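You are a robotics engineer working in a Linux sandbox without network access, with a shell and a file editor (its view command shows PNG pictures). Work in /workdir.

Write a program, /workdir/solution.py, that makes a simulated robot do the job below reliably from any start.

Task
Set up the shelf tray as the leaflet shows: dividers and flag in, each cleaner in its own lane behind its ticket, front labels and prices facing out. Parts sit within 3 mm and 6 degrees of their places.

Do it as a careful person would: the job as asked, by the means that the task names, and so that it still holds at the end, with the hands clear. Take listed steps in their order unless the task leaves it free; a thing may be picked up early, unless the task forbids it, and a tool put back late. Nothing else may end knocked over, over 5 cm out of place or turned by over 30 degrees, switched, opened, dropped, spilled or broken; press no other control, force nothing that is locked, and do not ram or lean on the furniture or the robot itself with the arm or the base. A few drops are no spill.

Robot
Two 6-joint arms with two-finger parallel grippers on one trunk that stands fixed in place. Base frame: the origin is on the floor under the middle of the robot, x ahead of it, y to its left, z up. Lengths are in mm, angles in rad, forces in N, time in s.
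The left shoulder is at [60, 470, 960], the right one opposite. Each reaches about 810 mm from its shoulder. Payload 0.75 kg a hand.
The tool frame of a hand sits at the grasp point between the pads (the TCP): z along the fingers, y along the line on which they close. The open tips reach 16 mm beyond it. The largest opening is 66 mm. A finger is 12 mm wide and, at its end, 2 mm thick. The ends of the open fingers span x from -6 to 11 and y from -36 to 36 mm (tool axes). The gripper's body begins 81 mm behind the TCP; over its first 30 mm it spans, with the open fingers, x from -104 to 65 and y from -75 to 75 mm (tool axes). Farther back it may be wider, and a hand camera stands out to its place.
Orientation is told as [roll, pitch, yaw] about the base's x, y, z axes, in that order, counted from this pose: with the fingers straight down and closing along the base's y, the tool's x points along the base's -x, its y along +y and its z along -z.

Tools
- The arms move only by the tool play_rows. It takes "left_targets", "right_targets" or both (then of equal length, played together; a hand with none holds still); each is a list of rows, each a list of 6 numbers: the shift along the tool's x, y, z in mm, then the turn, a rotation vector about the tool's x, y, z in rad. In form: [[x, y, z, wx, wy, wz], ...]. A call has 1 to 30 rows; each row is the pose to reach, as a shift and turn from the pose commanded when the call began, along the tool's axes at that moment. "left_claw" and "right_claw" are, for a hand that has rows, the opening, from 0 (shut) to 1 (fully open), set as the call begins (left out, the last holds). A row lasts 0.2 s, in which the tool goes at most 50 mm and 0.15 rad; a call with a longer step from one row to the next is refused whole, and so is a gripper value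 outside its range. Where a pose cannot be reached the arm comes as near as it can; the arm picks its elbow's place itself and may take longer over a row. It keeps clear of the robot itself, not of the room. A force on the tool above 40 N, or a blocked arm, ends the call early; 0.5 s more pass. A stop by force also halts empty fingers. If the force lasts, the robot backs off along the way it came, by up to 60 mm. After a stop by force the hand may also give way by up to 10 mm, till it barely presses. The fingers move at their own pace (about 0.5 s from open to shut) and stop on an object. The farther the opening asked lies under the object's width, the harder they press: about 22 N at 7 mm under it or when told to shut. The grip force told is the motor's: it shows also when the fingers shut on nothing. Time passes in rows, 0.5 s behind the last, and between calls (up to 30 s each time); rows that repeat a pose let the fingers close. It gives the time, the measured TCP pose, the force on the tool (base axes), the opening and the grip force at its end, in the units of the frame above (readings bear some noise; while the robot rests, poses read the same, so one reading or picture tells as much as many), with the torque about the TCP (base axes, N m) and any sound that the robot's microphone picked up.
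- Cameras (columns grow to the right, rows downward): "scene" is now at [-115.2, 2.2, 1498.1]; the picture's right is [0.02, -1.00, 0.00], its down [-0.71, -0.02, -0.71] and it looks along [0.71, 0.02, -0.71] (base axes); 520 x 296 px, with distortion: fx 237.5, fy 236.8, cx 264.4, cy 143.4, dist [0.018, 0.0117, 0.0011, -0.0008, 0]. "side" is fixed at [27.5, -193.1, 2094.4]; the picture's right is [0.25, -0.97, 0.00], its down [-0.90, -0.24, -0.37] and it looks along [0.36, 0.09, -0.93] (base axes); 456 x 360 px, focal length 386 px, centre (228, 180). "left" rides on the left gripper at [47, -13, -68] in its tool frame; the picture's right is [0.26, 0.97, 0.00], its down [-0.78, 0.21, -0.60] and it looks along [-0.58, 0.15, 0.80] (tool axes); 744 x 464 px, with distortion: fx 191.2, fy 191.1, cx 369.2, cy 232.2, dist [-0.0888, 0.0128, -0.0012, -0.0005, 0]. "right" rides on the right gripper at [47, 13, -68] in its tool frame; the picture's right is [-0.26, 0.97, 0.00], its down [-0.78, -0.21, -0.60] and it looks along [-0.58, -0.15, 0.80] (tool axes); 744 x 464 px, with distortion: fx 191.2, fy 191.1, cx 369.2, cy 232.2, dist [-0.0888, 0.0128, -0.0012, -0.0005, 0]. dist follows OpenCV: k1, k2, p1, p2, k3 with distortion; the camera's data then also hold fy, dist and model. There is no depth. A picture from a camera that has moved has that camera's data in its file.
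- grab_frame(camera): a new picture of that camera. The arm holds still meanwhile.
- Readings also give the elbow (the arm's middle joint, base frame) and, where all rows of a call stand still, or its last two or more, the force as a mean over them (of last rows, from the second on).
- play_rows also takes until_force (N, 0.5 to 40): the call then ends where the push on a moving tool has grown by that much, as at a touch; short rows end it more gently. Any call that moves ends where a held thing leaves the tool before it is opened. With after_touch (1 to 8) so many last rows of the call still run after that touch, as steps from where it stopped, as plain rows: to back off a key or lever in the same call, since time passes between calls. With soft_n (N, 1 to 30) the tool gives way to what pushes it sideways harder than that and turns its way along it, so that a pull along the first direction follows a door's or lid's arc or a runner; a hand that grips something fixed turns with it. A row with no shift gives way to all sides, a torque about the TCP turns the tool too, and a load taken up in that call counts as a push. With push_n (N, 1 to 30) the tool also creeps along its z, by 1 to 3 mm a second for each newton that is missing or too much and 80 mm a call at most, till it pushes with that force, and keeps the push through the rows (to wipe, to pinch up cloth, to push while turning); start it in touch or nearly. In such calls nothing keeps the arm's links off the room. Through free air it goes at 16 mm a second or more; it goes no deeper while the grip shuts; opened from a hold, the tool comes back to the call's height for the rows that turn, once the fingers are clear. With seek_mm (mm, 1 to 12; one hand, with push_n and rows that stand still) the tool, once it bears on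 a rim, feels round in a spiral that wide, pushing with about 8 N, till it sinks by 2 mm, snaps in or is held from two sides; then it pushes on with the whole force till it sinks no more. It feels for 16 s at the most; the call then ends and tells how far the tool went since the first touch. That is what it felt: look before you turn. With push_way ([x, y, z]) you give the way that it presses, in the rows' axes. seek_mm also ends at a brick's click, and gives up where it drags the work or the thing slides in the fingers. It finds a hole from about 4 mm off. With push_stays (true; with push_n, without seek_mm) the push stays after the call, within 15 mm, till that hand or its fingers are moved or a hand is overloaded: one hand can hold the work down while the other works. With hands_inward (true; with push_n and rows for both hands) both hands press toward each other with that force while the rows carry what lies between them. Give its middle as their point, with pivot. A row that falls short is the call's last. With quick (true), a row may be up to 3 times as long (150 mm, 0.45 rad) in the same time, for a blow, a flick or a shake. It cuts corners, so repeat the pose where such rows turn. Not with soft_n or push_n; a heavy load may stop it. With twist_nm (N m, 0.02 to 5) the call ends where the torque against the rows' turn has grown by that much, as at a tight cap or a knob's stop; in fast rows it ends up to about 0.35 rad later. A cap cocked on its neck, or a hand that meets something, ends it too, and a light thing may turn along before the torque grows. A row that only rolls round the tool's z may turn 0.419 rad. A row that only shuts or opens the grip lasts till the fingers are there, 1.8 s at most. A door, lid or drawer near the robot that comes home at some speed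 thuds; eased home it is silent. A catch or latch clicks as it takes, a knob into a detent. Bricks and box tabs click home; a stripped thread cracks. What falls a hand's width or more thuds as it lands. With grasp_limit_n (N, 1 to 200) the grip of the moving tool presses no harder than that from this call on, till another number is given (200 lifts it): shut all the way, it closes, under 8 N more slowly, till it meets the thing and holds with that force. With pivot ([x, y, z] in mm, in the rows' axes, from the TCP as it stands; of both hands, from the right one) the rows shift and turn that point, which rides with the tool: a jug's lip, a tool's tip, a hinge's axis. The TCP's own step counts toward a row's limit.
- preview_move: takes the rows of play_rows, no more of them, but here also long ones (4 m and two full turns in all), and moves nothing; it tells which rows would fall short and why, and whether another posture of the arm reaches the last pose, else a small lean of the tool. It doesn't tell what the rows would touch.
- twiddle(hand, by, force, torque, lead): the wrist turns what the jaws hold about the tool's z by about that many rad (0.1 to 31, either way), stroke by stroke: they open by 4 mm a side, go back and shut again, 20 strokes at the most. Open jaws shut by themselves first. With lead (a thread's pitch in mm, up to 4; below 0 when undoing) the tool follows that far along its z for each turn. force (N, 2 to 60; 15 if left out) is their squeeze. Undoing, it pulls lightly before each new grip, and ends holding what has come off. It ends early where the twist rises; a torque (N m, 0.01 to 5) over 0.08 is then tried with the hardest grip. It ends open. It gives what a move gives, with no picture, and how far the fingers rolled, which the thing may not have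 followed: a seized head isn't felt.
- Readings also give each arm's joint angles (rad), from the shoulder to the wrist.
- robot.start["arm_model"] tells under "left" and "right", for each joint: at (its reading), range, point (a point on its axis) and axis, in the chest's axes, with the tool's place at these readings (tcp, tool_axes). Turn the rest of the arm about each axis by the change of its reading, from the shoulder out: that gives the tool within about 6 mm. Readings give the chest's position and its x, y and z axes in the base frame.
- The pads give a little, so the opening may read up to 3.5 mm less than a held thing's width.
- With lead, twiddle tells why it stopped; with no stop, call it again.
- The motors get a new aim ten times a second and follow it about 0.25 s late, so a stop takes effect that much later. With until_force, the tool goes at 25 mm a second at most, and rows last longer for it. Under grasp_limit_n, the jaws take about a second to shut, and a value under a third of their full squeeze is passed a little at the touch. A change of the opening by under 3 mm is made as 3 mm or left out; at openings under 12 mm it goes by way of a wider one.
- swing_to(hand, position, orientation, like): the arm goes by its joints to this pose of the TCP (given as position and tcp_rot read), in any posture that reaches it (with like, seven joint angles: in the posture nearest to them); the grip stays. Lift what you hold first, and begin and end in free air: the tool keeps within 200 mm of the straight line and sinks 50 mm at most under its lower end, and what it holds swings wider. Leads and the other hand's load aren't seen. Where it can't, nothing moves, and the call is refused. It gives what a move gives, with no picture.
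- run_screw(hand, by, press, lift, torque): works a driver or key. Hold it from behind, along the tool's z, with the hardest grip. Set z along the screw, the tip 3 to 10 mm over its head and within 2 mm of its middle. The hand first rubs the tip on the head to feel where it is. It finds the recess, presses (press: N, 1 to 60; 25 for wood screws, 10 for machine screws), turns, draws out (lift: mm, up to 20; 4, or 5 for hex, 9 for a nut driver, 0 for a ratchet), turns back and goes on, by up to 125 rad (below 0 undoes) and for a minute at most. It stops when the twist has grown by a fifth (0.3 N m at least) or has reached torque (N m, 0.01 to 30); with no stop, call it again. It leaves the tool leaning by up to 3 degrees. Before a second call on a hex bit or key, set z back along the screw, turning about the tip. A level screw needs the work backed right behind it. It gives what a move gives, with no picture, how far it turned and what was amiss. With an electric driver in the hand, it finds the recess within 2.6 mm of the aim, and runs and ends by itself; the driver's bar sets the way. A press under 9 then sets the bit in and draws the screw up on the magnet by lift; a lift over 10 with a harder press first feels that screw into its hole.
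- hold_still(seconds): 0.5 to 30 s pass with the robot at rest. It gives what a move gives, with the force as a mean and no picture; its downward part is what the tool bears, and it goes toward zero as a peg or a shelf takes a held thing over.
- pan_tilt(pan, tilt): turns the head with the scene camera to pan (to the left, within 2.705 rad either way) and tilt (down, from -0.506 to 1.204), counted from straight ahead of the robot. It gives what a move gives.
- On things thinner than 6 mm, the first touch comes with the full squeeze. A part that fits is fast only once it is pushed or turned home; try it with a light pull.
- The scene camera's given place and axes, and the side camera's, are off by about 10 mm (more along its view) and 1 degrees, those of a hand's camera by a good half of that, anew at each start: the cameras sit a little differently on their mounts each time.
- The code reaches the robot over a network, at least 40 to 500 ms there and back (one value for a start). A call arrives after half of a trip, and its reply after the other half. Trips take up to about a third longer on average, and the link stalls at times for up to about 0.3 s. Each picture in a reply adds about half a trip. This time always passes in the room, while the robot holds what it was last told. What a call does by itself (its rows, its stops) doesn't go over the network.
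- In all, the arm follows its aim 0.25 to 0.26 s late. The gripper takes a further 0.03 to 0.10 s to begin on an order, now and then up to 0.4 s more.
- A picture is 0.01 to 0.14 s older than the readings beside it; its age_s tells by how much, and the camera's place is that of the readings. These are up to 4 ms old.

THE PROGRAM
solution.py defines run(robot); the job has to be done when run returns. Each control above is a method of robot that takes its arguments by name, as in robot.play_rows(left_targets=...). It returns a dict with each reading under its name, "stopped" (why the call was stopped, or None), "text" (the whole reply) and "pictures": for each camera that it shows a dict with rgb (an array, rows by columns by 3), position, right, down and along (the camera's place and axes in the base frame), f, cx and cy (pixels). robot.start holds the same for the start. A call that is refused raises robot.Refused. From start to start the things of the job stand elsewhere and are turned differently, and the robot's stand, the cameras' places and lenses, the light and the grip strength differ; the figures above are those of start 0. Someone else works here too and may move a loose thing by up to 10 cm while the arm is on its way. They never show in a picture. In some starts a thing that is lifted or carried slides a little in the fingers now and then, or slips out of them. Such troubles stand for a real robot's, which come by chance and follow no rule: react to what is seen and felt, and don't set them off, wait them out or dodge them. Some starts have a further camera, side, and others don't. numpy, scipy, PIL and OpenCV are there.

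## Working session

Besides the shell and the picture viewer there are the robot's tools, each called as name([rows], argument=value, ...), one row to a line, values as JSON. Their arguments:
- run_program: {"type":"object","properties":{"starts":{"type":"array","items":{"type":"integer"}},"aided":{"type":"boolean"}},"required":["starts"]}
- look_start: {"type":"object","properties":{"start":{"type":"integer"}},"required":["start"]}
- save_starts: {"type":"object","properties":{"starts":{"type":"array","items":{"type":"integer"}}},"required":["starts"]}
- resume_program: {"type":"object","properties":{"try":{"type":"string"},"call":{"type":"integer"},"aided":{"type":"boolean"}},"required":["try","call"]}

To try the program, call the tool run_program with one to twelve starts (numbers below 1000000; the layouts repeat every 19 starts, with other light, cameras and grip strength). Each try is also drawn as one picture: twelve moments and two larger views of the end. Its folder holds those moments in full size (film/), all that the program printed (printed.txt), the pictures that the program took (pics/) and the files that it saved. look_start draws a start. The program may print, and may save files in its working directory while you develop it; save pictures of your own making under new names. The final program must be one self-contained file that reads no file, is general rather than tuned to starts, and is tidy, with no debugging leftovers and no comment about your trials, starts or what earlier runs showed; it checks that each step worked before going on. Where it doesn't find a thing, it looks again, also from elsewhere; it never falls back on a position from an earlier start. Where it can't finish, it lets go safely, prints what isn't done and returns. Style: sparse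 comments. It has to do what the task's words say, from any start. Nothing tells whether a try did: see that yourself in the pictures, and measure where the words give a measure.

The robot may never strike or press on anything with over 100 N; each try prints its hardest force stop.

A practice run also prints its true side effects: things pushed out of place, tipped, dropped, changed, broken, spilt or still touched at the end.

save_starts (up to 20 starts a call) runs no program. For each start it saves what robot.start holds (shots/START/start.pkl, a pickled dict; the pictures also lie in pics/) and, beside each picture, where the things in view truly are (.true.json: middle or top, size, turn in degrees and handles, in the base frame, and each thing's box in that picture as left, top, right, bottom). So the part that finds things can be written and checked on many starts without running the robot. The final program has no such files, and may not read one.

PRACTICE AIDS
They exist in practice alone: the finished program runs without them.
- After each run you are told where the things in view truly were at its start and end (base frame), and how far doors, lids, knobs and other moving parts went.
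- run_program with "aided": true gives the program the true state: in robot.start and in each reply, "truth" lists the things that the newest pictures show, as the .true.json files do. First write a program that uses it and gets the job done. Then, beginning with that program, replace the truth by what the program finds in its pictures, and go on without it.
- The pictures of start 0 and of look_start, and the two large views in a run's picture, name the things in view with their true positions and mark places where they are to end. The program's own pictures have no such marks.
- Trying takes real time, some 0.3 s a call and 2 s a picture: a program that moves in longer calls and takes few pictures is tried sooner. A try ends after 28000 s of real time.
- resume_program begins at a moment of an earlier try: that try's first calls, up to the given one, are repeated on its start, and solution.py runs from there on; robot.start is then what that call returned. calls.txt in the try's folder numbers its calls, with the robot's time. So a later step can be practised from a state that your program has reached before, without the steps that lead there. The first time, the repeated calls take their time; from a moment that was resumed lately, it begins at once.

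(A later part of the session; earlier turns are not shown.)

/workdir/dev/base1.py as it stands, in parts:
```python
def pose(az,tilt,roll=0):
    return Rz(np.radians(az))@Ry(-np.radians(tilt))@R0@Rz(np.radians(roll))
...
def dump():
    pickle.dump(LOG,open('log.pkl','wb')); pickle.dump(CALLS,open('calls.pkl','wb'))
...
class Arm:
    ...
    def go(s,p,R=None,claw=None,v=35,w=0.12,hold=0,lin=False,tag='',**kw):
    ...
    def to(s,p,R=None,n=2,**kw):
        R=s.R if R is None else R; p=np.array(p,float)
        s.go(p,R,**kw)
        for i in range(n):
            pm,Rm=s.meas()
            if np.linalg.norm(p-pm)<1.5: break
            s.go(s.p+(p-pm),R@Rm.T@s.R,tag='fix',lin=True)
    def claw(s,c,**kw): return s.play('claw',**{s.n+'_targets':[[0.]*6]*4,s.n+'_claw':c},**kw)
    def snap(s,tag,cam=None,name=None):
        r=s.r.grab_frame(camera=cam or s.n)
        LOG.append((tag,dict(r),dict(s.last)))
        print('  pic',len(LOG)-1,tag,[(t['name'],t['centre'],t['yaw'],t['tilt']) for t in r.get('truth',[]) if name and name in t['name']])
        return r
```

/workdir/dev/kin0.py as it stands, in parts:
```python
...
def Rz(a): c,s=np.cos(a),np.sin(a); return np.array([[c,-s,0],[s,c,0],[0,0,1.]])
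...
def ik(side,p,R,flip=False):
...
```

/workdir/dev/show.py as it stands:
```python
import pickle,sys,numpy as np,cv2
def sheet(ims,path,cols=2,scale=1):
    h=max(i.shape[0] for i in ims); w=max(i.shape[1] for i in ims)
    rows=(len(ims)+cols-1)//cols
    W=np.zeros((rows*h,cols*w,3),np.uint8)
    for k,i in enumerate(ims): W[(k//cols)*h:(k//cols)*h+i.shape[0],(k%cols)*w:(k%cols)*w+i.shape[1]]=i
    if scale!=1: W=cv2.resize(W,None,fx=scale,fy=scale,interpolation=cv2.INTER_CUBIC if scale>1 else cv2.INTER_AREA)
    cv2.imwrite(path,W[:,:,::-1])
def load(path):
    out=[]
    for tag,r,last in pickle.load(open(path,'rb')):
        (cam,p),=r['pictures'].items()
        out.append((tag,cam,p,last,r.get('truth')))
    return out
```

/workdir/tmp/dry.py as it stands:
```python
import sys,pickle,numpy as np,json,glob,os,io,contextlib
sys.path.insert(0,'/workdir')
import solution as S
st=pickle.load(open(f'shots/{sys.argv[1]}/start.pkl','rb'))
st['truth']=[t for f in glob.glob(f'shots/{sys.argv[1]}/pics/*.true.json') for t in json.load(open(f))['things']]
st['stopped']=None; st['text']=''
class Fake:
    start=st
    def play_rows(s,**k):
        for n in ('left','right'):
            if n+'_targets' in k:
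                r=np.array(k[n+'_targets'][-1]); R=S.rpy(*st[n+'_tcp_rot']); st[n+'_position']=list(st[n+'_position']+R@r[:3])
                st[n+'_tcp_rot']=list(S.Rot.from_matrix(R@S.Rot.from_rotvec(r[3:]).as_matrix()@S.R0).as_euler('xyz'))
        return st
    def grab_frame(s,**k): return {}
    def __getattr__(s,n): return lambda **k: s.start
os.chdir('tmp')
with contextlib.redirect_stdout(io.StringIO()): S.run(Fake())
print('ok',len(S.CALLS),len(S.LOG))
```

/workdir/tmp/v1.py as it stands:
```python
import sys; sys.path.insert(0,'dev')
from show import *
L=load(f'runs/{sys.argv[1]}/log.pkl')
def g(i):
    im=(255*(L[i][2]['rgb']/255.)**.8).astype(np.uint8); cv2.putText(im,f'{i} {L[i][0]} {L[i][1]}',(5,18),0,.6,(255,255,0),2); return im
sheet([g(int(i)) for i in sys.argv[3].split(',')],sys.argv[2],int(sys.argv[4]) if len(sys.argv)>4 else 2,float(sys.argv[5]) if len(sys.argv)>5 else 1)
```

View /workdir/tmp/a.png

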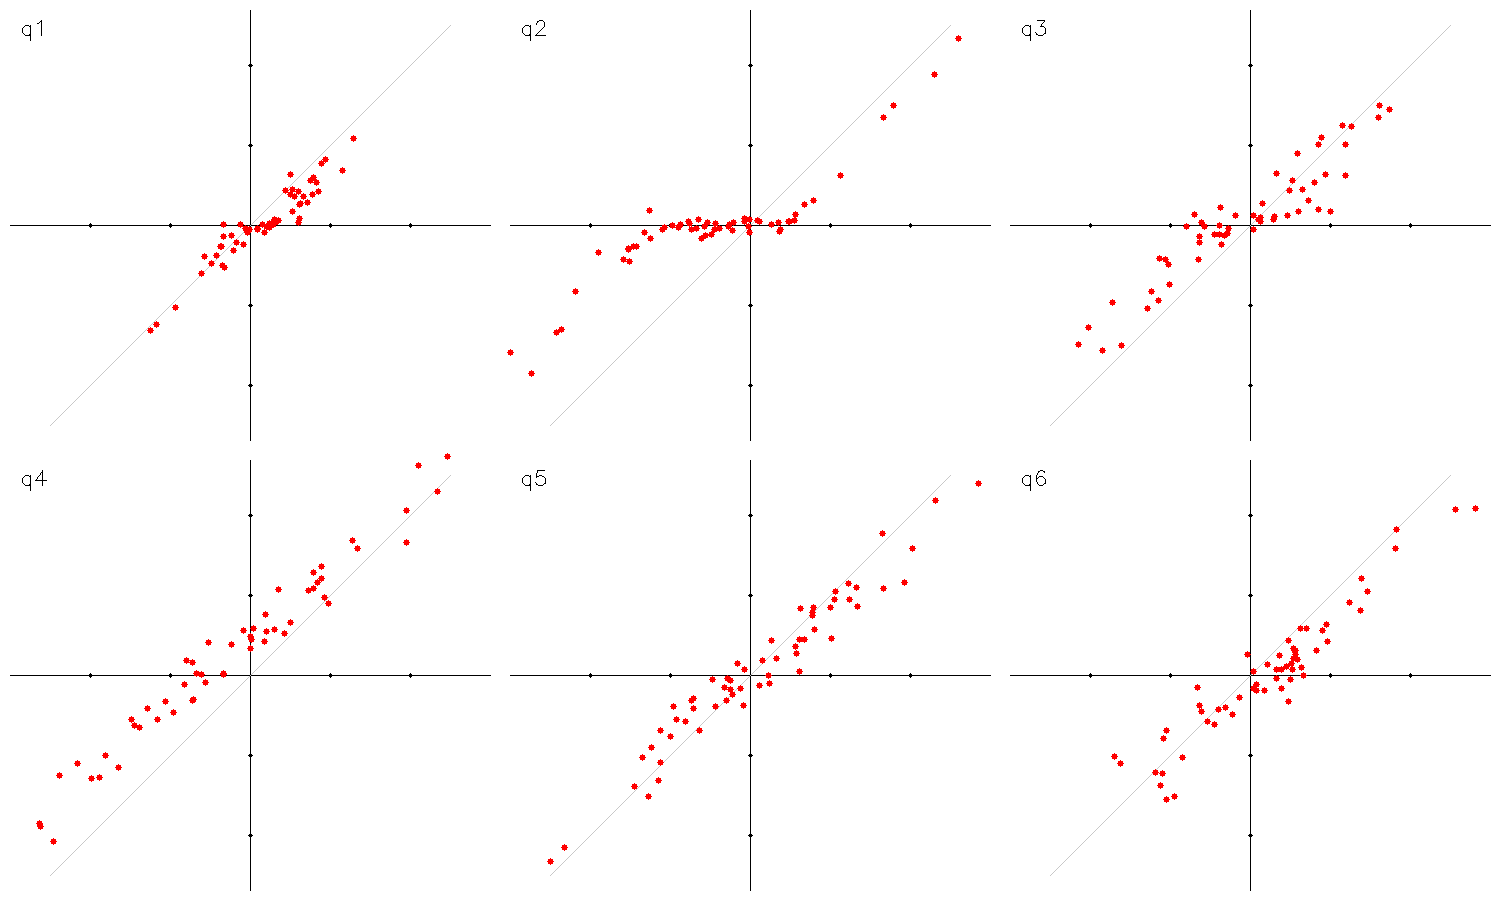

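View /workdir/tmp/b.png

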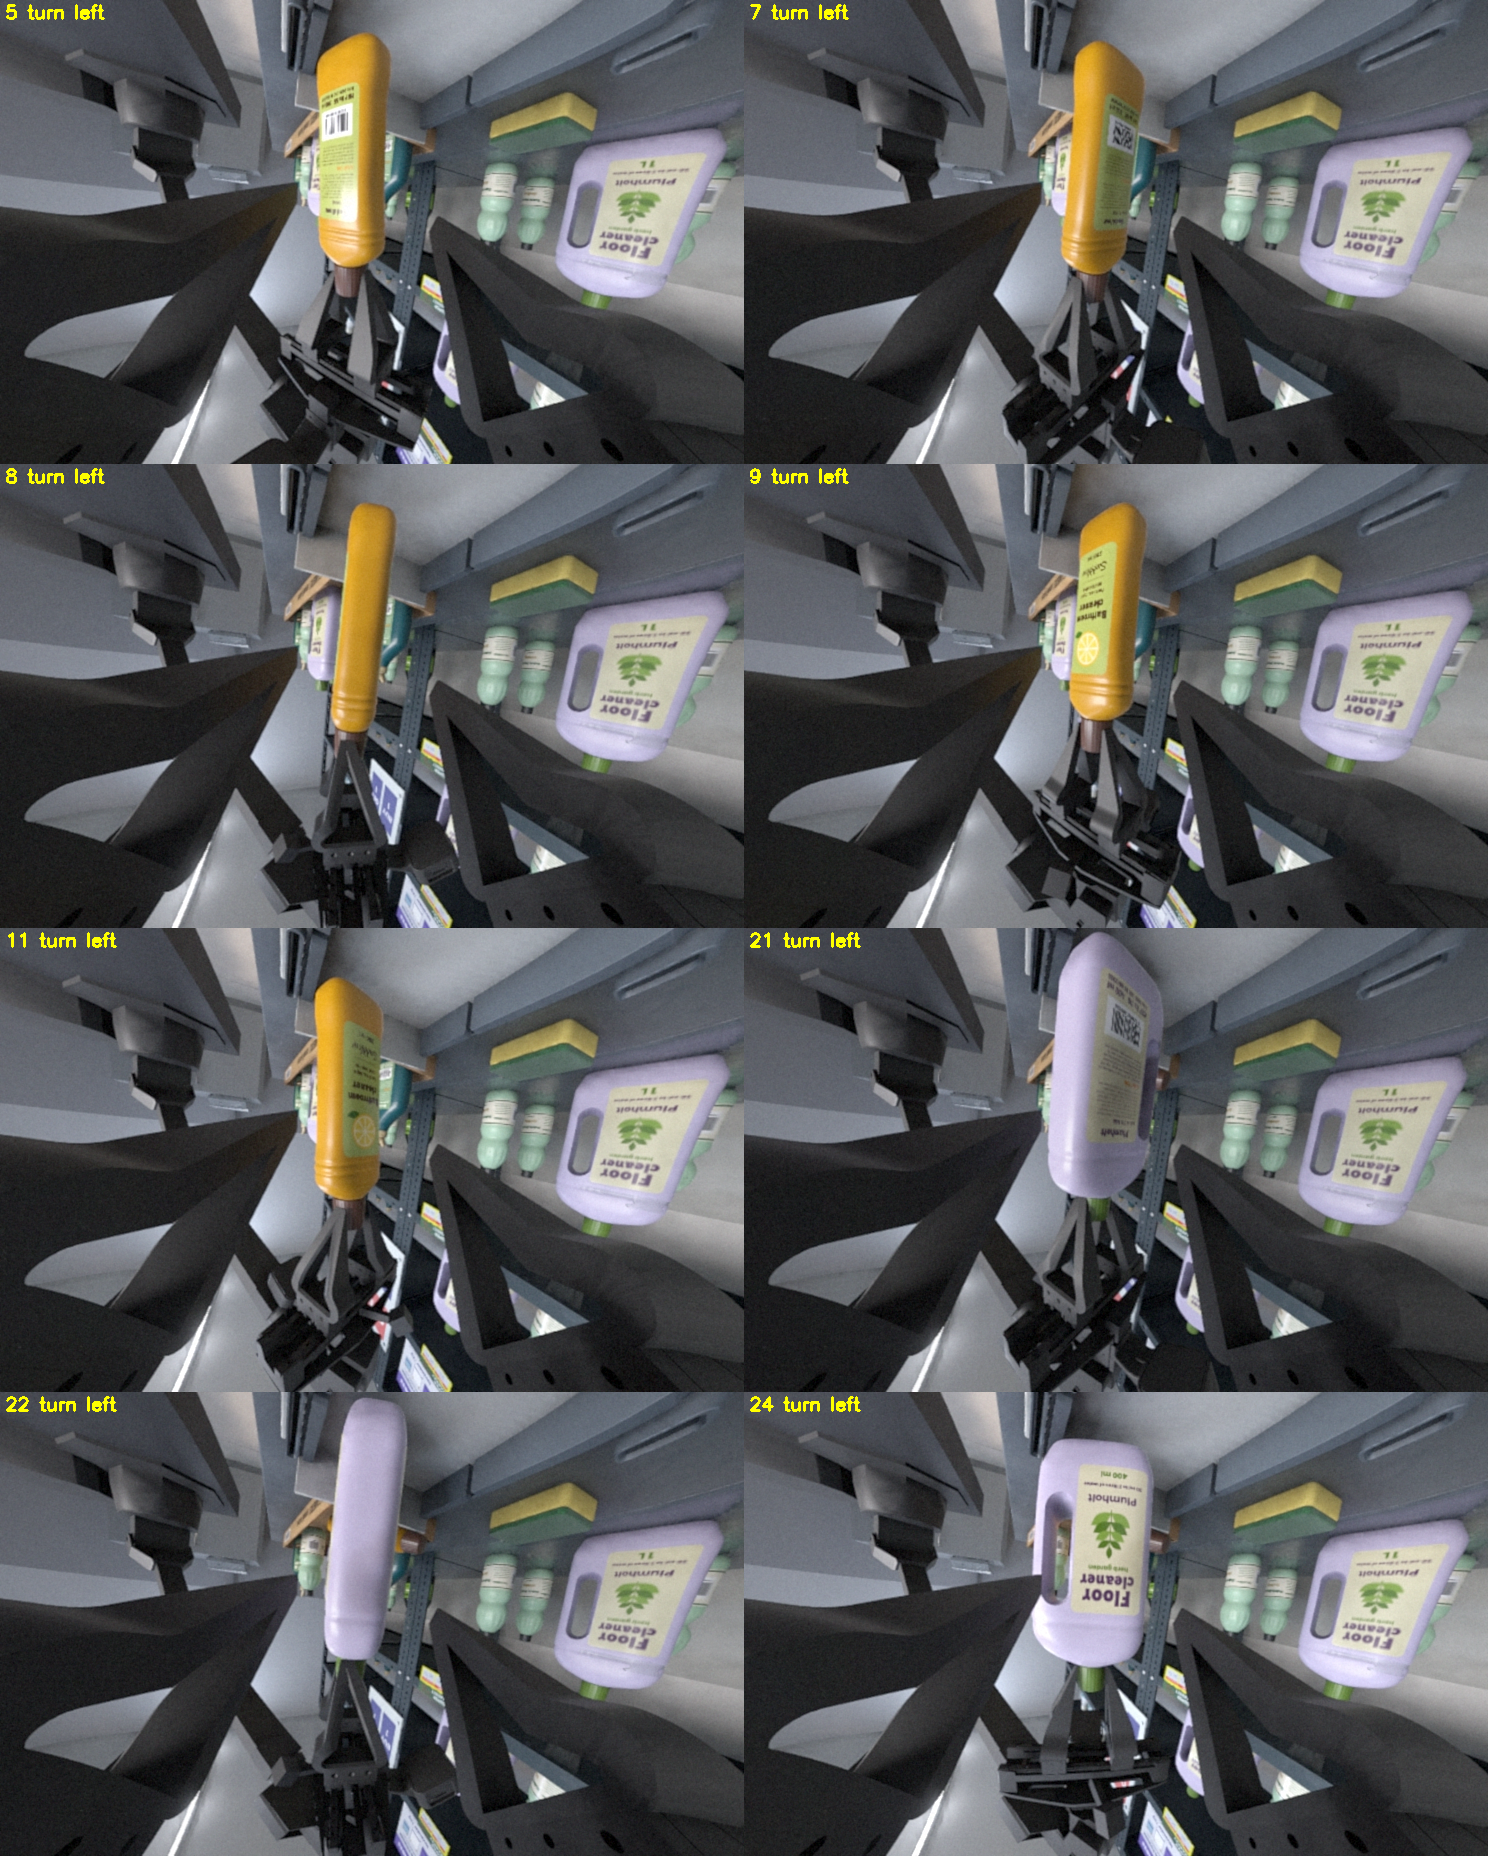

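```bash
cd /workdir
cat > tmp/run4.py <<'E'
def run(robot):
    try: main(robot,robot.start['truth'])
    finally: dump()
def fr(t):
    a=t['yaw']+90
    return lambda u,v,z: np.array([*t['centre'][:2],876])+Rz(np.radians(a))@[u,v,z], a
def find(T,name,key=lambda t:t['centre'][0]): return min([t for t in T if name in t['name']],key=key)
G={'bathroom':(10,0),'floor':(10,4),'bleach':(9,0),'toilet':(25,5)}
def main(robot,T):
    L=Arm(robot,'left'); R=Arm(robot,'right'); tray=find(T,'shelf tray'); tr,ta=fr(tray); X=tray['centre'][0]
    for A in (L,R): A.go(A.p+[-10,0,max(0,1170-A.p[2])],pose(0,5,0) if 0 else A.R) if ik(A.n,A.p+[-10,0,max(0,1170-A.p[2])],A.R) is not None else A.go(A.p+[-20,20*np.sign(A.p[1])*(abs(A.p[1])<470),30],pose(0,10,0))
    L.go([230,520,1200],pose(10,25,0)); R.go([230,-520,1200],pose(-10,25,0)); robot.pan_tilt(pan=0,tilt=.8); L.snap('scene','scene'); L.snap('home'); R.snap('home')
    ho,ha=fr(find(T,'flag')); cf,ca=fr(find(T,'floor'))
    for p,P in ((ho(-170,-90,300),pose(-15,15,0)),(ho(-150,-90,260),pose(-30,45,160)),(tr(-90,90,260),pose(-35,20,0)),(tr(-70,40,170),pose(-45,30,0))):
        if abs(ik('left',p,P)[5])>3: P=P@Rz(.6)
        L.go(p,P); L.snap('survey')
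    L.go([230,400,1200],pose(0,25,0))
    for p,P in ((tr(-90,-130,250),pose(35,20,0)),(cf(-60,60,300),pose(20,15,0)),(cf(-60,-90,300),pose(0,15,0)),(cf(-110,-30,240),pose(10,30,0)),(cf(-100,-30,150),pose(10,50,0)),(cf(-40,-30,300),pose(-10,45,160)),(cf(0,30,280),pose(0,50,160)),(cf(-20,-100,280),pose(-20,45,160))):
        if abs(ik('right',p,P)[5])>3: P=P@Rz(-.6)
        R.go(p,P); R.snap('survey')
    R.go([230,-350,1200],pose(20,25,0))
    if X<360 or X>430:
        spot=np.array([X-150,-90,876+50.])
        for k,name in enumerate(('bleach','toilet') if X<360 else ('bathroom','floor')):
            dz,dv=G[name]; t=find(T,name); f,a=fr(t); top=t['foot_top_z'][1]-876; g=f(0,dv,top-dz+6); a=(a+45)%180-45 if name=='toilet' else 0
            R.go(g+[0,0,60],pose(a,0,0),claw=1); R.snap('above',name=name)
            R.to(g,lin=True); R.snap('around',name=name); R.claw(0); R.snap('shut',name=name)
            R.go(g+[0,0,65],lin=True,v=20); R.snap('lifted',name=name); R.go(g+[-90,0,65],lin=True,v=25)
            h=spot+[0,0,top-dz+2]; R.go(h,pose(60,0,0),v=25,lin=True)
            L.to(spot+[-5,62,top/2+25],pose(-85,60,0))
            for ro in range(-165,166,30):
                R.go(h,pose(57,0,ro)); L.snap('turn',name=name)
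            L.go([260,200,1120],pose(-60,60,0))
            R.go(h,pose(57,0,0)); R.go(h+[-40,-50,-30]); R.claw(1); R.go([230,-350,1200],pose(20,25,0))
    else:
      for name,ro,tilt,v,az0,az1 in (('bathroom',0,60,30,50,55),('floor',180,45,-45,15,25),('bleach',0,35,-125,30,45),('toilet',180,60,-130,-20,25)):
        dz,dv=G[name]; t=find(T,name); f,a=fr(t); top=t['foot_top_z'][1]-876; g=f(0,dv,top-dz); P=pose(az0,tilt,ro)
        R.go(g+[0,0,70]-40*P[:,2],P); R.go(g-40*P[:,2],lin=True); R.snap('above',name=name)
        R.to(g,lin=True); R.snap('around',name=name); R.claw(0); R.snap('shut',name=name)
        R.go(g+[0,0,95],lin=True,v=20); R.snap('lifted',name=name)
        h=tr(10 if name!='toilet' else -35,v,12+top-dz-4); Q=pose(az1,tilt,ro)
        R.go(h+[-20,0,90],Q,v=25,lin=True); R.snap('over',name=name); R.to(h+[0,0,15],lin=True,v=20); R.snap('low',name=name)
        L.go(tr(-110,v+110,130),pose(-50,40,0)); L.snap('low',name=name)
        R.go(h+[0,0,-15],lin=True,v=3,until_force=5,tag='down'); R.snap('down',name=name); L.snap('down',name=name); R.claw(1); L.snap('open',name=name)
        R.go(R.p-50*Q[:,2]+[0,0,10],lin=True); R.snap('left',name=name); R.go(R.p+[0,0,60]); L.go([260,250,1120],pose(-50,50,0))
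E
cat dev/kin0.py dev/base1.py tmp/run4.py > solution.py; for s in 7 5 12; do python3 tmp/dry.py $s 2>&1 | tail -6; done
```

```text
    ~~~~^^^^^^^^^^^^^^^^^
  File "/workdir/solution.py", line 56, in go
    assert q is not None and (q>LO).all() and (q<HI).all(),(p,q)
           ^^^^^^^^^^^^^^^^^^^^^^^^^^^^^^^^^^^^^^^^^^^^^^^
AssertionError: (array([ 203.,  -90., 1075.]), array([1.21087259, 0.16272017, 1.31323335, 0.        , 1.66563913,
       3.09582818]))
ok 75 47
ok 76 59
```

```bash
cd /workdir; sed -i 's/h=spot+\[0,0,top-dz+2\]; R.go(h,pose(60,0,0)/h=spot+[0,0,top-dz+2]; AZ=np.degrees(np.arctan2(h[1]+470,h[0]-60)); R.go(h,pose(60,0,0)/; s/pose(57,0,ro)/pose(AZ,0,ro)/; s/R.go(h+\[-40,-50,-30\])/R.go(h+[-60,-90,-20])/' tmp/run4.py; cat dev/kin0.py dev/base1.py tmp/run4.py > solution.py; for s in 7 5 12; do python3 tmp/dry.py $s 2>&1 | tail -6; done
```

```text
ok 75 47
ok 75 47
ok 76 59
```

run_program(starts=[7,5,12], aided=true)

```text
start 7: the program ran to its end; ended at 185 s after 126 calls; force stops 0; side effects: ln bleach0 is still touched; ln toilet0 is still touched; picture: runs/007_start7/film.png
truly, at the start (base frame, mm): shelf tray middle [353.0, -21.0, 904.0], turned -93.0 degrees; lane divider middle [336.0, 308.0, 916.0], turned -83.0 degrees; lane divider middle [342.0, 268.0, 916.0], turned -83.0 degrees; lane divider middle [347.0, 229.0, 916.0], turned -83.0 degrees; teal price ticket middle [319.0, 363.0, 909.0], turned -83.0 degrees; yellow price ticket middle [265.0, 428.0, 909.0], turned -83.0 degrees; purple price ticket middle [274.0, 357.0, 909.0], turned -83.0 degrees; green price ticket middle [310.0, 434.0, 909.0], turned -83.0 degrees; offer flag middle [371.0, 432.0, 1001.0], turned -83.0 degrees; small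 bathroom cleaner bottle middle [340.0, -263.0, 969.0], turned -93.0 degrees; small floor cleaner jug middle [325.0, -356.0, 973.0], turned -104.0 degrees; small bleach bottle middle [311.0, -446.0, 956.0], turned -29.0 degrees; small toilet cleaner bottle middle [300.0, -521.0, 959.0], turned -123.0 degrees; small toilet cleaner bottle middle [424.0, -280.0, 959.0], turned 73.0 degrees; small bleach bottle middle [411.0, -364.0, 956.0], turned -139.0 degrees; small bathroom cleaner bottle middle [400.0, -434.0, 969.0], turned -19.0 degrees
truly, at the end (base frame, mm): shelf tray middle [353.0, -21.0, 904.0], turned -93.0 degrees; lane divider middle [336.0, 308.0, 916.0], turned -83.0 degrees; lane divider middle [342.0, 268.0, 916.0], turned -83.0 degrees; lane divider middle [347.0, 229.0, 916.0], turned -83.0 degrees; teal price ticket middle [319.0, 363.0, 909.0], turned -83.0 degrees; yellow price ticket middle [265.0, 428.0, 909.0], turned -83.0 degrees; purple price ticket middle [274.0, 357.0, 909.0], turned -83.0 degrees; green price ticket middle [310.0, 434.0, 909.0], turned -83.0 degrees; offer flag middle [371.0, 432.0, 1001.0], turned -83.0 degrees; small bathroom cleaner bottle middle [340.0, -263.0, 969.0], turned -93.0 degrees; small floor cleaner jug middle [325.0, -356.0, 973.0], turned -104.0 degrees; small bleach bottle middle [102.0, -274.0, 858.0], turned -30.0 degrees; small toilet cleaner bottle middle [165.0, -196.0, 912.0], turned -35.0 degrees; small toilet cleaner bottle middle [424.0, -280.0, 959.0], turned 73.0 degrees; small bleach bottle middle [411.0, -364.0, 956.0], turned -139.0 degrees; small bathroom cleaner bottle middle [400.0, -434.0, 969.0], turned -19.0 degrees
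 -1.0, -3.1] gap 23.2 25.1 None [("right joints allow a turn about the tool's z of", [1.745, -4.363]), ('stops so far', 1)]
  pic 43 turn [('small toilet cleaner bottle', [205.0, -113.0, 999.0], -97.0, 2), ('small toilet cleaner bottle', [424.0, -280.0, 959.0], 73.0, 0)]
70  right t 166.6 at [ 201.5  -90.8 1062.6] cmd [ 203.  -90. 1064.] F [-0.2, -0.3, -2.5] gap 23.2 25.0 None [("right joints allow a turn about the tool's z of", [1.222, -4.887]), ('stops so far', 1)]
  pic 44 turn [('small toilet cleaner bottle', [197.0, -110.0, 999.0], -127.0, 2), ('small toilet cleaner bottle', [424.0, -280.0, 959.0], 73.0, 0)]
71  right t 168.6 at [ 201.7  -90.3 1062.5] cmd [ 203.  -90. 1064.] F [1.0, 1.9, -2.1] gap 23.2 24.4 None [("right joints allow a turn about the tool's z of", [0.698, -5.411]), ('stops so far', 1)]
  pic 45 turn [('small toilet cleaner bottle', [192.0, -104.0, 999.0], -157.0, 2), ('small toilet cleaner bottle', [424.0, -280.0, 959.0], 73.0, 0)]
72  right t 170.6 at [ 201.9  -90.2 1062.5] cmd [ 203.  -90. 1064.] F [0.8, 3.5, -0.2] gap 23.2 24.6 None [("right joints allow a turn about the tool's z of", [0.175, -5.934]), ('stops so far', 1)]
  pic 46 turn [('small toilet cleaner bottle', [190.0, -95.0, 998.0], 173.0, 1), ('small toilet cleaner bottle', [424.0, -280.0, 959.0], 73.0, 0)]
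73  left t 173.2 at [ 272.3  218.2 1107.5] cmd [ 260.  200. 1120.] F [2.6, -3.0, 1.8] gap 66.1 0.1 None [("left joints allow a turn about the tool's z of", [2.793, -3.316]), ('stops so far', 1)]
74  right t 178.3 at [ 202.2  -91.2 1062.3] cmd [ 203.  -90. 1064.] F [-0.2, -1.8, -2.2] gap 23.2 25.1 None [("right joints allow a turn about the tool's z of", [2.618, -3.316]), ('stops so far', 1)]
75  right t 179.2 at [ 202.3  -91.  1062.3] cmd [ 203.  -90. 1064.] F [0.4, 1.9, 0.0] gap 23.2 25.2 None [("right joints allow a turn about the tool's z of", [2.793, -3.142]), ('stops so far', 1)]
76  right t 180.7 at [ 144.5 -179.9 1042.4] cmd [ 143. -180. 1044.] F [2.2, 6.3, 0.4] gap 23.2 25.0 None [("right joints allow a turn about the tool's z of", [2.618, -3.316]), ('stops so far', 1)]
77 claw right t 182.4 at [ 143.9 -180.3 1042.8] cmd [ 143. -180. 1044.] F [1.7, 6.5, 1.7] gap 66.1 0.0 None [("right joints allow a turn about the tool's z of", [2.618, -3.316]), ('stops so far', 1)]
78  right t 184.7 at [ 231.  -351.5 1195.5] cmd [ 230. -350. 1200.] F [0.2, -0.9, -3.1] gap 66.1 0.1 None [("right joints allow a turn about the tool's z of", [2.618, -3.316]), ('stops so far', 1)]

start 5: the program ran to its end; ended at 191 s after 128 calls; force stops 0; side effects: ln bath0 on the floor; ln floor0 on the floor; picture: runs/007_start5/film.png
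truly, at the start (base frame, mm): shelf tray middle [435.0, 37.0, 904.0], turned -88.0 degrees; lane divider middle [435.0, 362.0, 916.0], turned -92.0 degrees; lane divider middle [433.0, 322.0, 916.0], turned -92.0 degrees; lane divider middle [432.0, 282.0, 916.0], turned -92.0 degrees; teal price ticket middle [427.0, 419.0, 909.0], turned -92.0 degrees; yellow price ticket middle [384.0, 491.0, 909.0], turned -92.0 degrees; purple price ticket middle [382.0, 420.0, 909.0], turned -92.0 degrees; green price ticket middle [429.0, 490.0, 909.0], turned -92.0 degrees; offer flag middle [489.0, 478.0, 1001.0], turned -92.0 degrees; small bathroom cleaner bottle middle [412.0, -214.0, 969.0], turned -85.0 degrees; small floor cleaner jug middle [410.0, -308.0, 973.0], turned -96.0 degrees; small bleach bottle middle [408.0, -399.0, 956.0], turned -21.0 degrees; small toilet cleaner bottle middle [407.0, -475.0, 959.0], turned -115.0 degrees; small toilet cleaner bottle middle [498.0, -220.0, 959.0], turned 81.0 degrees; small bleach bottle middle [496.0, -305.0, 956.0], turned -131.0 degrees; small bathroom cleaner bottle middle [494.0, -376.0, 969.0], turned -11.0 degrees
truly, at the end (base frame, mm): shelf tray middle [435.0, 37.0, 904.0], turned -88.0 degrees; lane divider middle [435.0, 362.0, 916.0], turned -92.0 degrees; lane divider middle [433.0, 322.0, 916.0], turned -92.0 degrees; lane divider middle [432.0, 282.0, 916.0], turned -92.0 degrees; teal price ticket middle [427.0, 419.0, 909.0], turned -92.0 degrees; yellow price ticket middle [384.0, 491.0, 909.0], turned -92.0 degrees; purple price ticket middle [382.0, 420.0, 909.0], turned -92.0 degrees; green price ticket middle [429.0, 490.0, 909.0], turned -92.0 degrees; offer flag middle [489.0, 478.0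, 1001.0], turned -92.0 degrees; small bathroom cleaner bottle middle [171.0, -311.0, 17.0], turned -15.0 degrees; small floor cleaner jug middle [370.0, -310.0, 21.0], turned 120.0 degrees; small bleach bottle middle [408.0, -399.0, 956.0], turned -21.0 degrees; small toilet cleaner bottle middle [407.0, -475.0, 959.0], turned -115.0 degrees; small toilet cleaner bottle middle [498.0, -220.0, 959.0], turned 81.0 degrees; small bleach bottle middle [496.0, -305.0, 956.0], turned -131.0 degrees; small bathroom cleaner bottle middle [494.0, -376.0, 969.0], turned -11.0 degrees
low a turn about the tool's z of", [2.793, -3.316])]
  pic 41 turn [('small floor cleaner jug', [292.0, -103.0, 1007.0], -53.0, 3)]
70  right t 168.2 at [ 285.3  -89.6 1095.6] cmd [ 285.  -90. 1108.] F [-0.2, 0.4, -3.4] gap 22.6 21.9 None [("right joints allow a turn about the tool's z of", [2.269, -3.84])]
  pic 42 turn [('small floor cleaner jug', [291.0, -105.0, 1007.0], -83.0, 4)]
71  right t 170.3 at [ 285.7  -89.2 1095.5] cmd [ 285.  -90. 1108.] F [1.9, 3.1, -1.3] gap 22.6 21.7 None [("right joints allow a turn about the tool's z of", [1.745, -4.363])]
  pic 43 turn [('small floor cleaner jug', [289.0, -105.0, 1007.0], -113.0, 5)]
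72  right t 172.3 at [ 285.4  -89.6 1095.4] cmd [ 285.  -90. 1108.] F [0.7, 0.4, -2.9] gap 22.6 21.9 None [("right joints allow a turn about the tool's z of", [1.222, -4.887])]
  pic 44 turn [('small floor cleaner jug', [287.0, -106.0, 1007.0], -143.0, 6)]
73  right t 174.3 at [ 285.5  -89.2 1095.3] cmd [ 285.  -90. 1108.] F [-2.3, -3.2, -6.7] gap 22.6 22.5 None [("right joints allow a turn about the tool's z of", [0.698, -5.411])]
  pic 45 turn [('small floor cleaner jug', [285.0, -105.0, 1006.0], -173.0, 6)]
74  right t 176.3 at [ 285.7  -88.9 1095.2] cmd [ 285.  -90. 1108.] F [0.4, 0.1, -3.1] gap 22.6 21.9 None [("right joints allow a turn about the tool's z of", [0.175, -5.934])]
  pic 46 turn [('small floor cleaner jug', [285.0, -102.0, 1006.0], 157.0, 6)]
75  left t 178.9 at [ 258.   197.7 1120.1] cmd [ 260.  200. 1120.] F [3.1, -3.3, 2.2] gap 66.0 0.0 None [("left joints allow a turn about the tool's z of", [2.618, -3.491])]
76  right t 184.1 at [ 285.7  -88.8 1094. ] cmd [ 285.  -90. 1108.] F [3.4, 5.0, 0.3] gap 22.6 22.2 None [("right joints allow a turn about the tool's z of", [2.618, -3.316])]
77  right t 185.3 at [ 285.7  -88.7 1094. ] cmd [ 285.  -90. 1108.] F [3.2, 3.8, -1.4] gap 22.6 22.0 None [("right joints allow a turn about the tool's z of", [2.967, -2.967])]
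78  right t 186.9 at [ 225.3 -177.3 1074.6] cmd [ 225. -180. 1088.] F [4.2, 6.8, -0.3] gap 22.6 21.6 None [("right joints allow a turn about the tool's z of", [2.967, -3.142])]
79 claw right t 188.6 at [ 224.2 -178.9 1076.8] cmd [ 225. -180. 1088.] F [2.9, 6.0, 2.9] gap 65.9 0.0 None [("right joints allow a turn about the tool's z of", [2.967, -3.142]), ('heard', 'thud, thud')]
80  right t 190.7 at [ 229.6 -347.3 1200.1] cmd [ 230. -350. 1200.] F [1.7, 2.0, 3.8] gap 65.9 0.2 None [("right joints allow a turn about the tool's z of", [2.618, -3.316])]

start 12: the program ran to its end; ended at 235 s after 150 calls; force stops 0; side effects: none; picture: runs/007_start12/film.png
truly, at the start (base frame, mm): shelf tray middle [428.0, 52.0, 904.0], turned -93.0 degrees; lane divider middle [380.0, 351.0, 916.0], turned -87.0 degrees; lane divider middle [382.0, 311.0, 916.0], turned -87.0 degrees; lane divider middle [384.0, 271.0, 916.0], turned -87.0 degrees; teal price ticket middle [367.0, 408.0, 909.0], turned -87.0 degrees; yellow price ticket middle [319.0, 476.0, 909.0], turned -87.0 degrees; purple price ticket middle [322.0, 405.0, 909.0], turned -87.0 degrees; green price ticket middle [364.0, 479.0, 909.0], turned -87.0 degrees; offer flag middle [424.0, 472.0, 1001.0], turned -87.0 degrees; small bathroom cleaner bottle middle [357.0, -220.0, 969.0], turned -79.0 degrees; small floor cleaner jug middle [365.0, -313.0, 973.0], turned -90.0 degrees; small bleach bottle middle [374.0, -404.0, 956.0], turned -15.0 degrees; small toilet cleaner bottle middle [382.0, -479.0, 959.0], turned -109.0 degrees; small toilet cleaner bottle middle [443.0, -216.0, 959.0], turned 87.0 degrees; small bleach bottle middle [451.0, -300.0, 956.0], turned -125.0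 degrees; small bathroom cleaner bottle middle [457.0, -371.0, 969.0], turned -5.0 degrees
truly, at the end (base frame, mm): shelf tray middle [428.0, 52.0, 904.0], turned -93.0 degrees; lane divider middle [380.0, 351.0, 916.0], turned -87.0 degrees; lane divider middle [382.0, 311.0, 916.0], turned -87.0 degrees; lane divider middle [384.0, 271.0, 916.0], turned -87.0 degrees; teal price ticket middle [367.0, 408.0, 909.0], turned -87.0 degrees; yellow price ticket middle [319.0, 476.0, 909.0], turned -87.0 degrees; purple price ticket middle [322.0, 405.0, 909.0], turned -87.0 degrees; green price ticket middle [364.0, 479.0, 909.0], turned -87.0 degrees; offer flag middle [424.0, 472.0, 1001.0], turned -87.0 degrees; small bathroom cleaner bottle middle [447.0, 90.0, 978.0], turned -73.0 degrees; small floor cleaner jug middle [429.0, 9.0, 981.0], turned -83.0 degrees; small bleach bottle middle [432.0, -66.0, 964.0], turned 2.0 degrees; small toilet cleaner bottle middle [387.0, -72.0, 967.0], turned -67.0 degrees; small toilet cleaner bottle middle [442.0, -216.0, 959.0], turned 87.0 degrees; small bleach bottle middle [450.0, -300.0, 956.0], turned -125.0 degrees; small bathroom cleaner bottle middle [457.0, -371.0, 969.0], turned -5.0 degrees
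 stopped in row 9 (right hand): the force on the tool changed by as much as was asked; the commanded pose now lies on the row's line, as far along as the tool got [("right joints allow a turn about the tool's z of", [4.538, -1.571])]
time_s: 225.5
left_position: [314.4, 45.5, 1010.8]
left_tcp_rot: [0.009, -0.695, -0.874]
left_wrist_force: [-0.1, 0.6, -0.4]
left_moment: [0.04, 0.03, 0.02]
left_finger_gap: 66.0
left_gripper_force: 0.0
left_joint angles: [1.089, 0.08, 0.0, 1.796, -0.26, 0.6, 0.382]
left_elbow: [98.8, 396.0, 1254.2]
right_position: [384.4, -74.8, 1023.0]
right_tcp_rot: [0.025, 1.063, -2.683]
right_wrist_force: [-1.7, -0.3, -0.1]
right_moment: [-0.02, -0.22, -0.06]
right_finger_gap: 22.9
right_gripper_force: 32.1
right_joint angles: [1.096, 0.112, 0.0, 1.911, -1.323, 0.59, -1.517]
right_elbow: [102.0, -388.0, 1250.9]
right joints allow a turn about the tool's z of: [4.538, -1.571]
chest position: [0.0, -0.2, 960.0]
chest axes: [[1.0, 0.0, 0.0], [0.0, 1.0, 0.0], [0.0, 0.0, 1.0]]
head pan, tilt: [0.0, 0.798]
stopped in row 9 (right hand): the force on the tool changed by as much as was asked; the commanded pose now lies on the row's line, as far along as the tool got
  pic 55 down [('small toilet cleaner bottle', [385.0, -76.0, 968.0], -63.0, 3), ('small toilet cleaner bottle', [442.0, -216.0, 959.0], 87.0, 0)]
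  pic 56 down [('small toilet cleaner bottle', [385.0, -76.0, 968.0], -63.0, 3), ('small toilet cleaner bottle', [442.0, -216.0, 959.0], 87.0, 0)]
87 claw right t 228.6 at [ 384.1  -74.9 1022.5] cmd [ 384.4  -74.8 1023. ] F [-1.1, -0.9, 0.0] gap 66.0 0.0 None [("right joints allow a turn about the tool's z of", [4.538, -1.571])]
  pic 57 open [('small toilet cleaner bottle', [387.0, -72.0, 967.0], -67.0, 0), ('small toilet cleaner bottle', [442.0, -216.0, 959.0], 87.0, 0)]
88  right t 230.5 at [ 347.   -88.6 1055.5] cmd [ 345.2  -93.1 1058. ] F [4.0, 7.0, -1.0] gap 66.0 0.1 None [("right joints allow a turn about the tool's z of", [4.538, -1.396])]
  pic 58 left [('small toilet cleaner bottle', [387.0, -72.0, 967.0], -67.0, 0), ('small toilet cleaner bottle', [442.0, -216.0, 959.0], 87.0, 0)]
89  right t 232.4 at [ 344.6  -91.4 1108.3] cmd [ 345.2  -93.1 1118. ] F [1.0, 1.1, -3.6] gap 66.0 0.0 None [("right joints allow a turn about the tool's z of", [4.887, -1.047])]
90  left t 235.1 at [ 258.3  256.  1125.2] cmd [ 260.  250. 1120.] F [2.0, -2.8, 2.7] gap 66.0 0.0 None [("left joints allow a turn about the tool's z of", [2.793, -3.142])]
```

```bash
cd /workdir; sed 's/None \[("[a-z]* joints allow[^]]*\])//' runs/007_start7/printed.txt | grep -v -E '^(left_|right_|chest|head|time_s|left joints|right joints)' | cut -c1-200 | head -50; python3 tmp/v1.py 007_start12 tmp/a.png 0,1,3,4,8,9,10,12 2
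```

```text
1  left t 0.8 at [ 292.7  470.  1165.7] cmd [ 290.7  469.4 1170. ] F [1.1, -0.5, -2.6] gap 66.1 0.0 ]
2  right t 1.7 at [ 259.7 -229.8 1165.5] cmd [ 258.2 -231.  1170. ] F [0.5, -0.1, -3.5] gap 66.1 0.0 ]
3  left t 3.4 at [ 229.8  519.5 1200.4] cmd [ 230.  520. 1200.] F [2.3, -1.1, 3.0] gap 66.1 0.1 ]
4  right t 6.5 at [ 229.8 -521.8 1199.8] cmd [ 230. -520. 1200.] F [2.3, -0.1, 4.2] gap 66.1 0.0 ]
  pic 0 scene []
  pic 1 home []
  pic 2 home []
5  left t 10.7 at [ 211.4  322.8 1173.6] cmd [ 213.2  322.  1176. ] F [-1.2, 1.6, -5.0] gap 66.1 0.0 ]
  pic 3 survey []
6  left t 16.1 at [ 231.2  324.9 1142.2] cmd [ 231.5  325.  1142.6] F [1.9, -1.8, 3.5] gap 66.1 0.1 ]
7  left t 17.8 at [ 232.3  323.9 1135.5] cmd [ 233.1  324.4 1136. ] F [-0.3, -0.7, 4.0] gap 66.1 0.1 ]
  pic 4 survey []
8  left t 23.2 at [ 270.2   97.5 1143.1] cmd [ 268.9   95.4 1146.7] F [-2.3, 5.9, -4.9] gap 66.1 0.1 ]
9  left t 24.3 at [ 268.8   74.2 1131.8] cmd [ 267.8   73.6 1136. ] F [-2.2, 6.5, -4.5] gap 66.1 0.1 ]
  pic 5 survey []
10  left t 26.0 at [ 287.    23.7 1045.5] cmd [ 285.2   22.6 1046. ] F [0.3, -0.5, 2.9] gap 66.1 0.0 ]
  pic 6 survey []
11  left t 29.8 at [ 230.1  397.2 1201.4] cmd [ 230.  400. 1200.] F [1.7, -1.8, 2.5] gap 66.1 0.1 ]
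12  right t 33.9 at [ 253.5 -149.2 1124.3] cmd [ 256.3 -146.1 1126. ] F [-2.4, -5.2, -2.6] gap 66.1 0.0 ]
  pic 7 survey []
13  right t 35.9 at [ 282.6 -281.8 1172.2] cmd [ 281.3 -283.3 1176. ] F [1.5, 1.8, 0.9] gap 66.1 0.0 ]
  pic 8 survey []
14  right t 38.1 at [ 246.3 -428.1 1176.2] cmd [ 245.  -428.8 1176. ] F [3.2, 1.1, 3.1] gap 66.1 0.1 ]
  pic 9 survey []
15  right t 39.9 at [ 209.8 -358.2 1116.8] cmd [ 211.  -358.5 1116. ] F [0.3, 1.7, 2.6] gap 66.1 0.1 ]
  pic 10 survey []
16  right t 41.8 at [ 220.4 -360.7 1026.7] cmd [ 220.7 -360.9 1026. ] F [0.6, 1.8, 2.6] gap 66.1 0.0 ]
  pic 11 survey []
17  right t 47.1 at [ 264.1 -370.9 1144.1] cmd [ 265.5 -369.  1146.2] F [-2.0, -1.9, -3.6] gap 66.1 0.1 ]
18  right t 49.2 at [ 277.  -376.6 1173.6] cmd [ 278.9 -375.4 1176. ] F [-1.5, -2.1, -4.2] gap 66.1 0.1 ]
  pic 12 survey []
19  right t 50.9 at [ 329.6 -327.8 1158.3] cmd [ 332.3 -326.9 1156. ] F [-1.8, 0.3, 2.1] gap 66.1 0.1 ]
  pic 13 survey []
20  right t 52.6 at [ 281.6 -447.1 1157.5] cmd [ 281.4 -448.2 1156. ] F [2.2, 2.1, 2.8] gap 66.1 0.0 ]
  pic 14 survey []
21  right t 58.2 at [ 239.4 -366.3 1188.7] cmd [ 240.7 -364.7 1191.3] F [-1.7, -0.4, -4.5] gap 66.1 0.1 ]
22  right t 59.7 at [ 229.3 -352.3 1197.8] cmd [ 230. -350. 1200.] F [-1.4, -1.6, -4.7] gap 66.1 0.1 ]
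23  right t 61.6 at [ 310.9 -445.7 1092.1] cmd [ 311. -446. 1089.] F [0.3, 0.4, 2.7] gap 66.1 0.0 ]
  pic 15 above [('small bleach bottle', [311.0, -446.0, 956.0], -29.0, 0), ('small bleach bottle', [411.0, -364.0, 956.0], -139.0, 0)]
24  right t 63.0 at [ 310.2 -445.1 1032.6] cmd [ 311. -446. 1029.] F [0.2, -0.5, 2.2] gap 66.1 0.1 ]
25 fix right t 63.8 at [ 311.8 -446.2 1027.8] cmd [ 311.8 -446.9 1025.4] F [-0.5, -0.7, 1.1] gap 66.1 0.1 ]
  pic 16 around [('small bleach bottle', [311.0, -446.0, 956.0], -29.0, 0), ('small bleach bottle', [411.0, -364.0, 956.0], -139.0, 0)]
26 claw right t 66.2 at [ 311.6 -444.7 1030.1] cmd [ 311.8 -446.9 1025.4] F [-2.0, 0.7, 7.2] gap 22.3 24.2 ]
  pic 17 shut [('small bleach bottle', [311.0, -447.0, 956.0], -29.0, 0), ('small bleach bottle', [411.0, -364.0, 956.0], -139.0, 0)]
27  right t 68.0 at [ 309.2 -445.5 1090.3] cmd [ 311. -446. 1094.] F [-3.9, -0.5, -5.9] gap 21.1 20.8 ]
  pic 18 lifted [('small bleach bottle', [308.0, -449.0, 1015.0], -30.0, 2), ('small bleach bottle', [411.0, -364.0, 956.0], -139.0, 0)]
28  right t 69.8 at [ 223.5 -446.2 1093.3] cmd [ 221. -446. 1094.] F [3.9, -0.8, 0.7] gap 21.1 20.9 ]
29  right t 73.4 at [ 202.9  -91.7 1072.6] cmd [ 203.  -90. 1075.] F [-2.9, -6.7, -6.4] gap 21.1 20.9 ]
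30  left t 78.5 at [ 200.6   18.8 1087.3] cmd [ 199.1   17.  1089. ] F [0.1, -0.1, 3.4] gap 66.1 0.1 ]
31  left t 80.5 at [ 200.   -26.8 1027.5] cmd [ 198.  -28. 1029.] F [0.4, 0.6, 2.4] gap 66.1 0.1 ]
```

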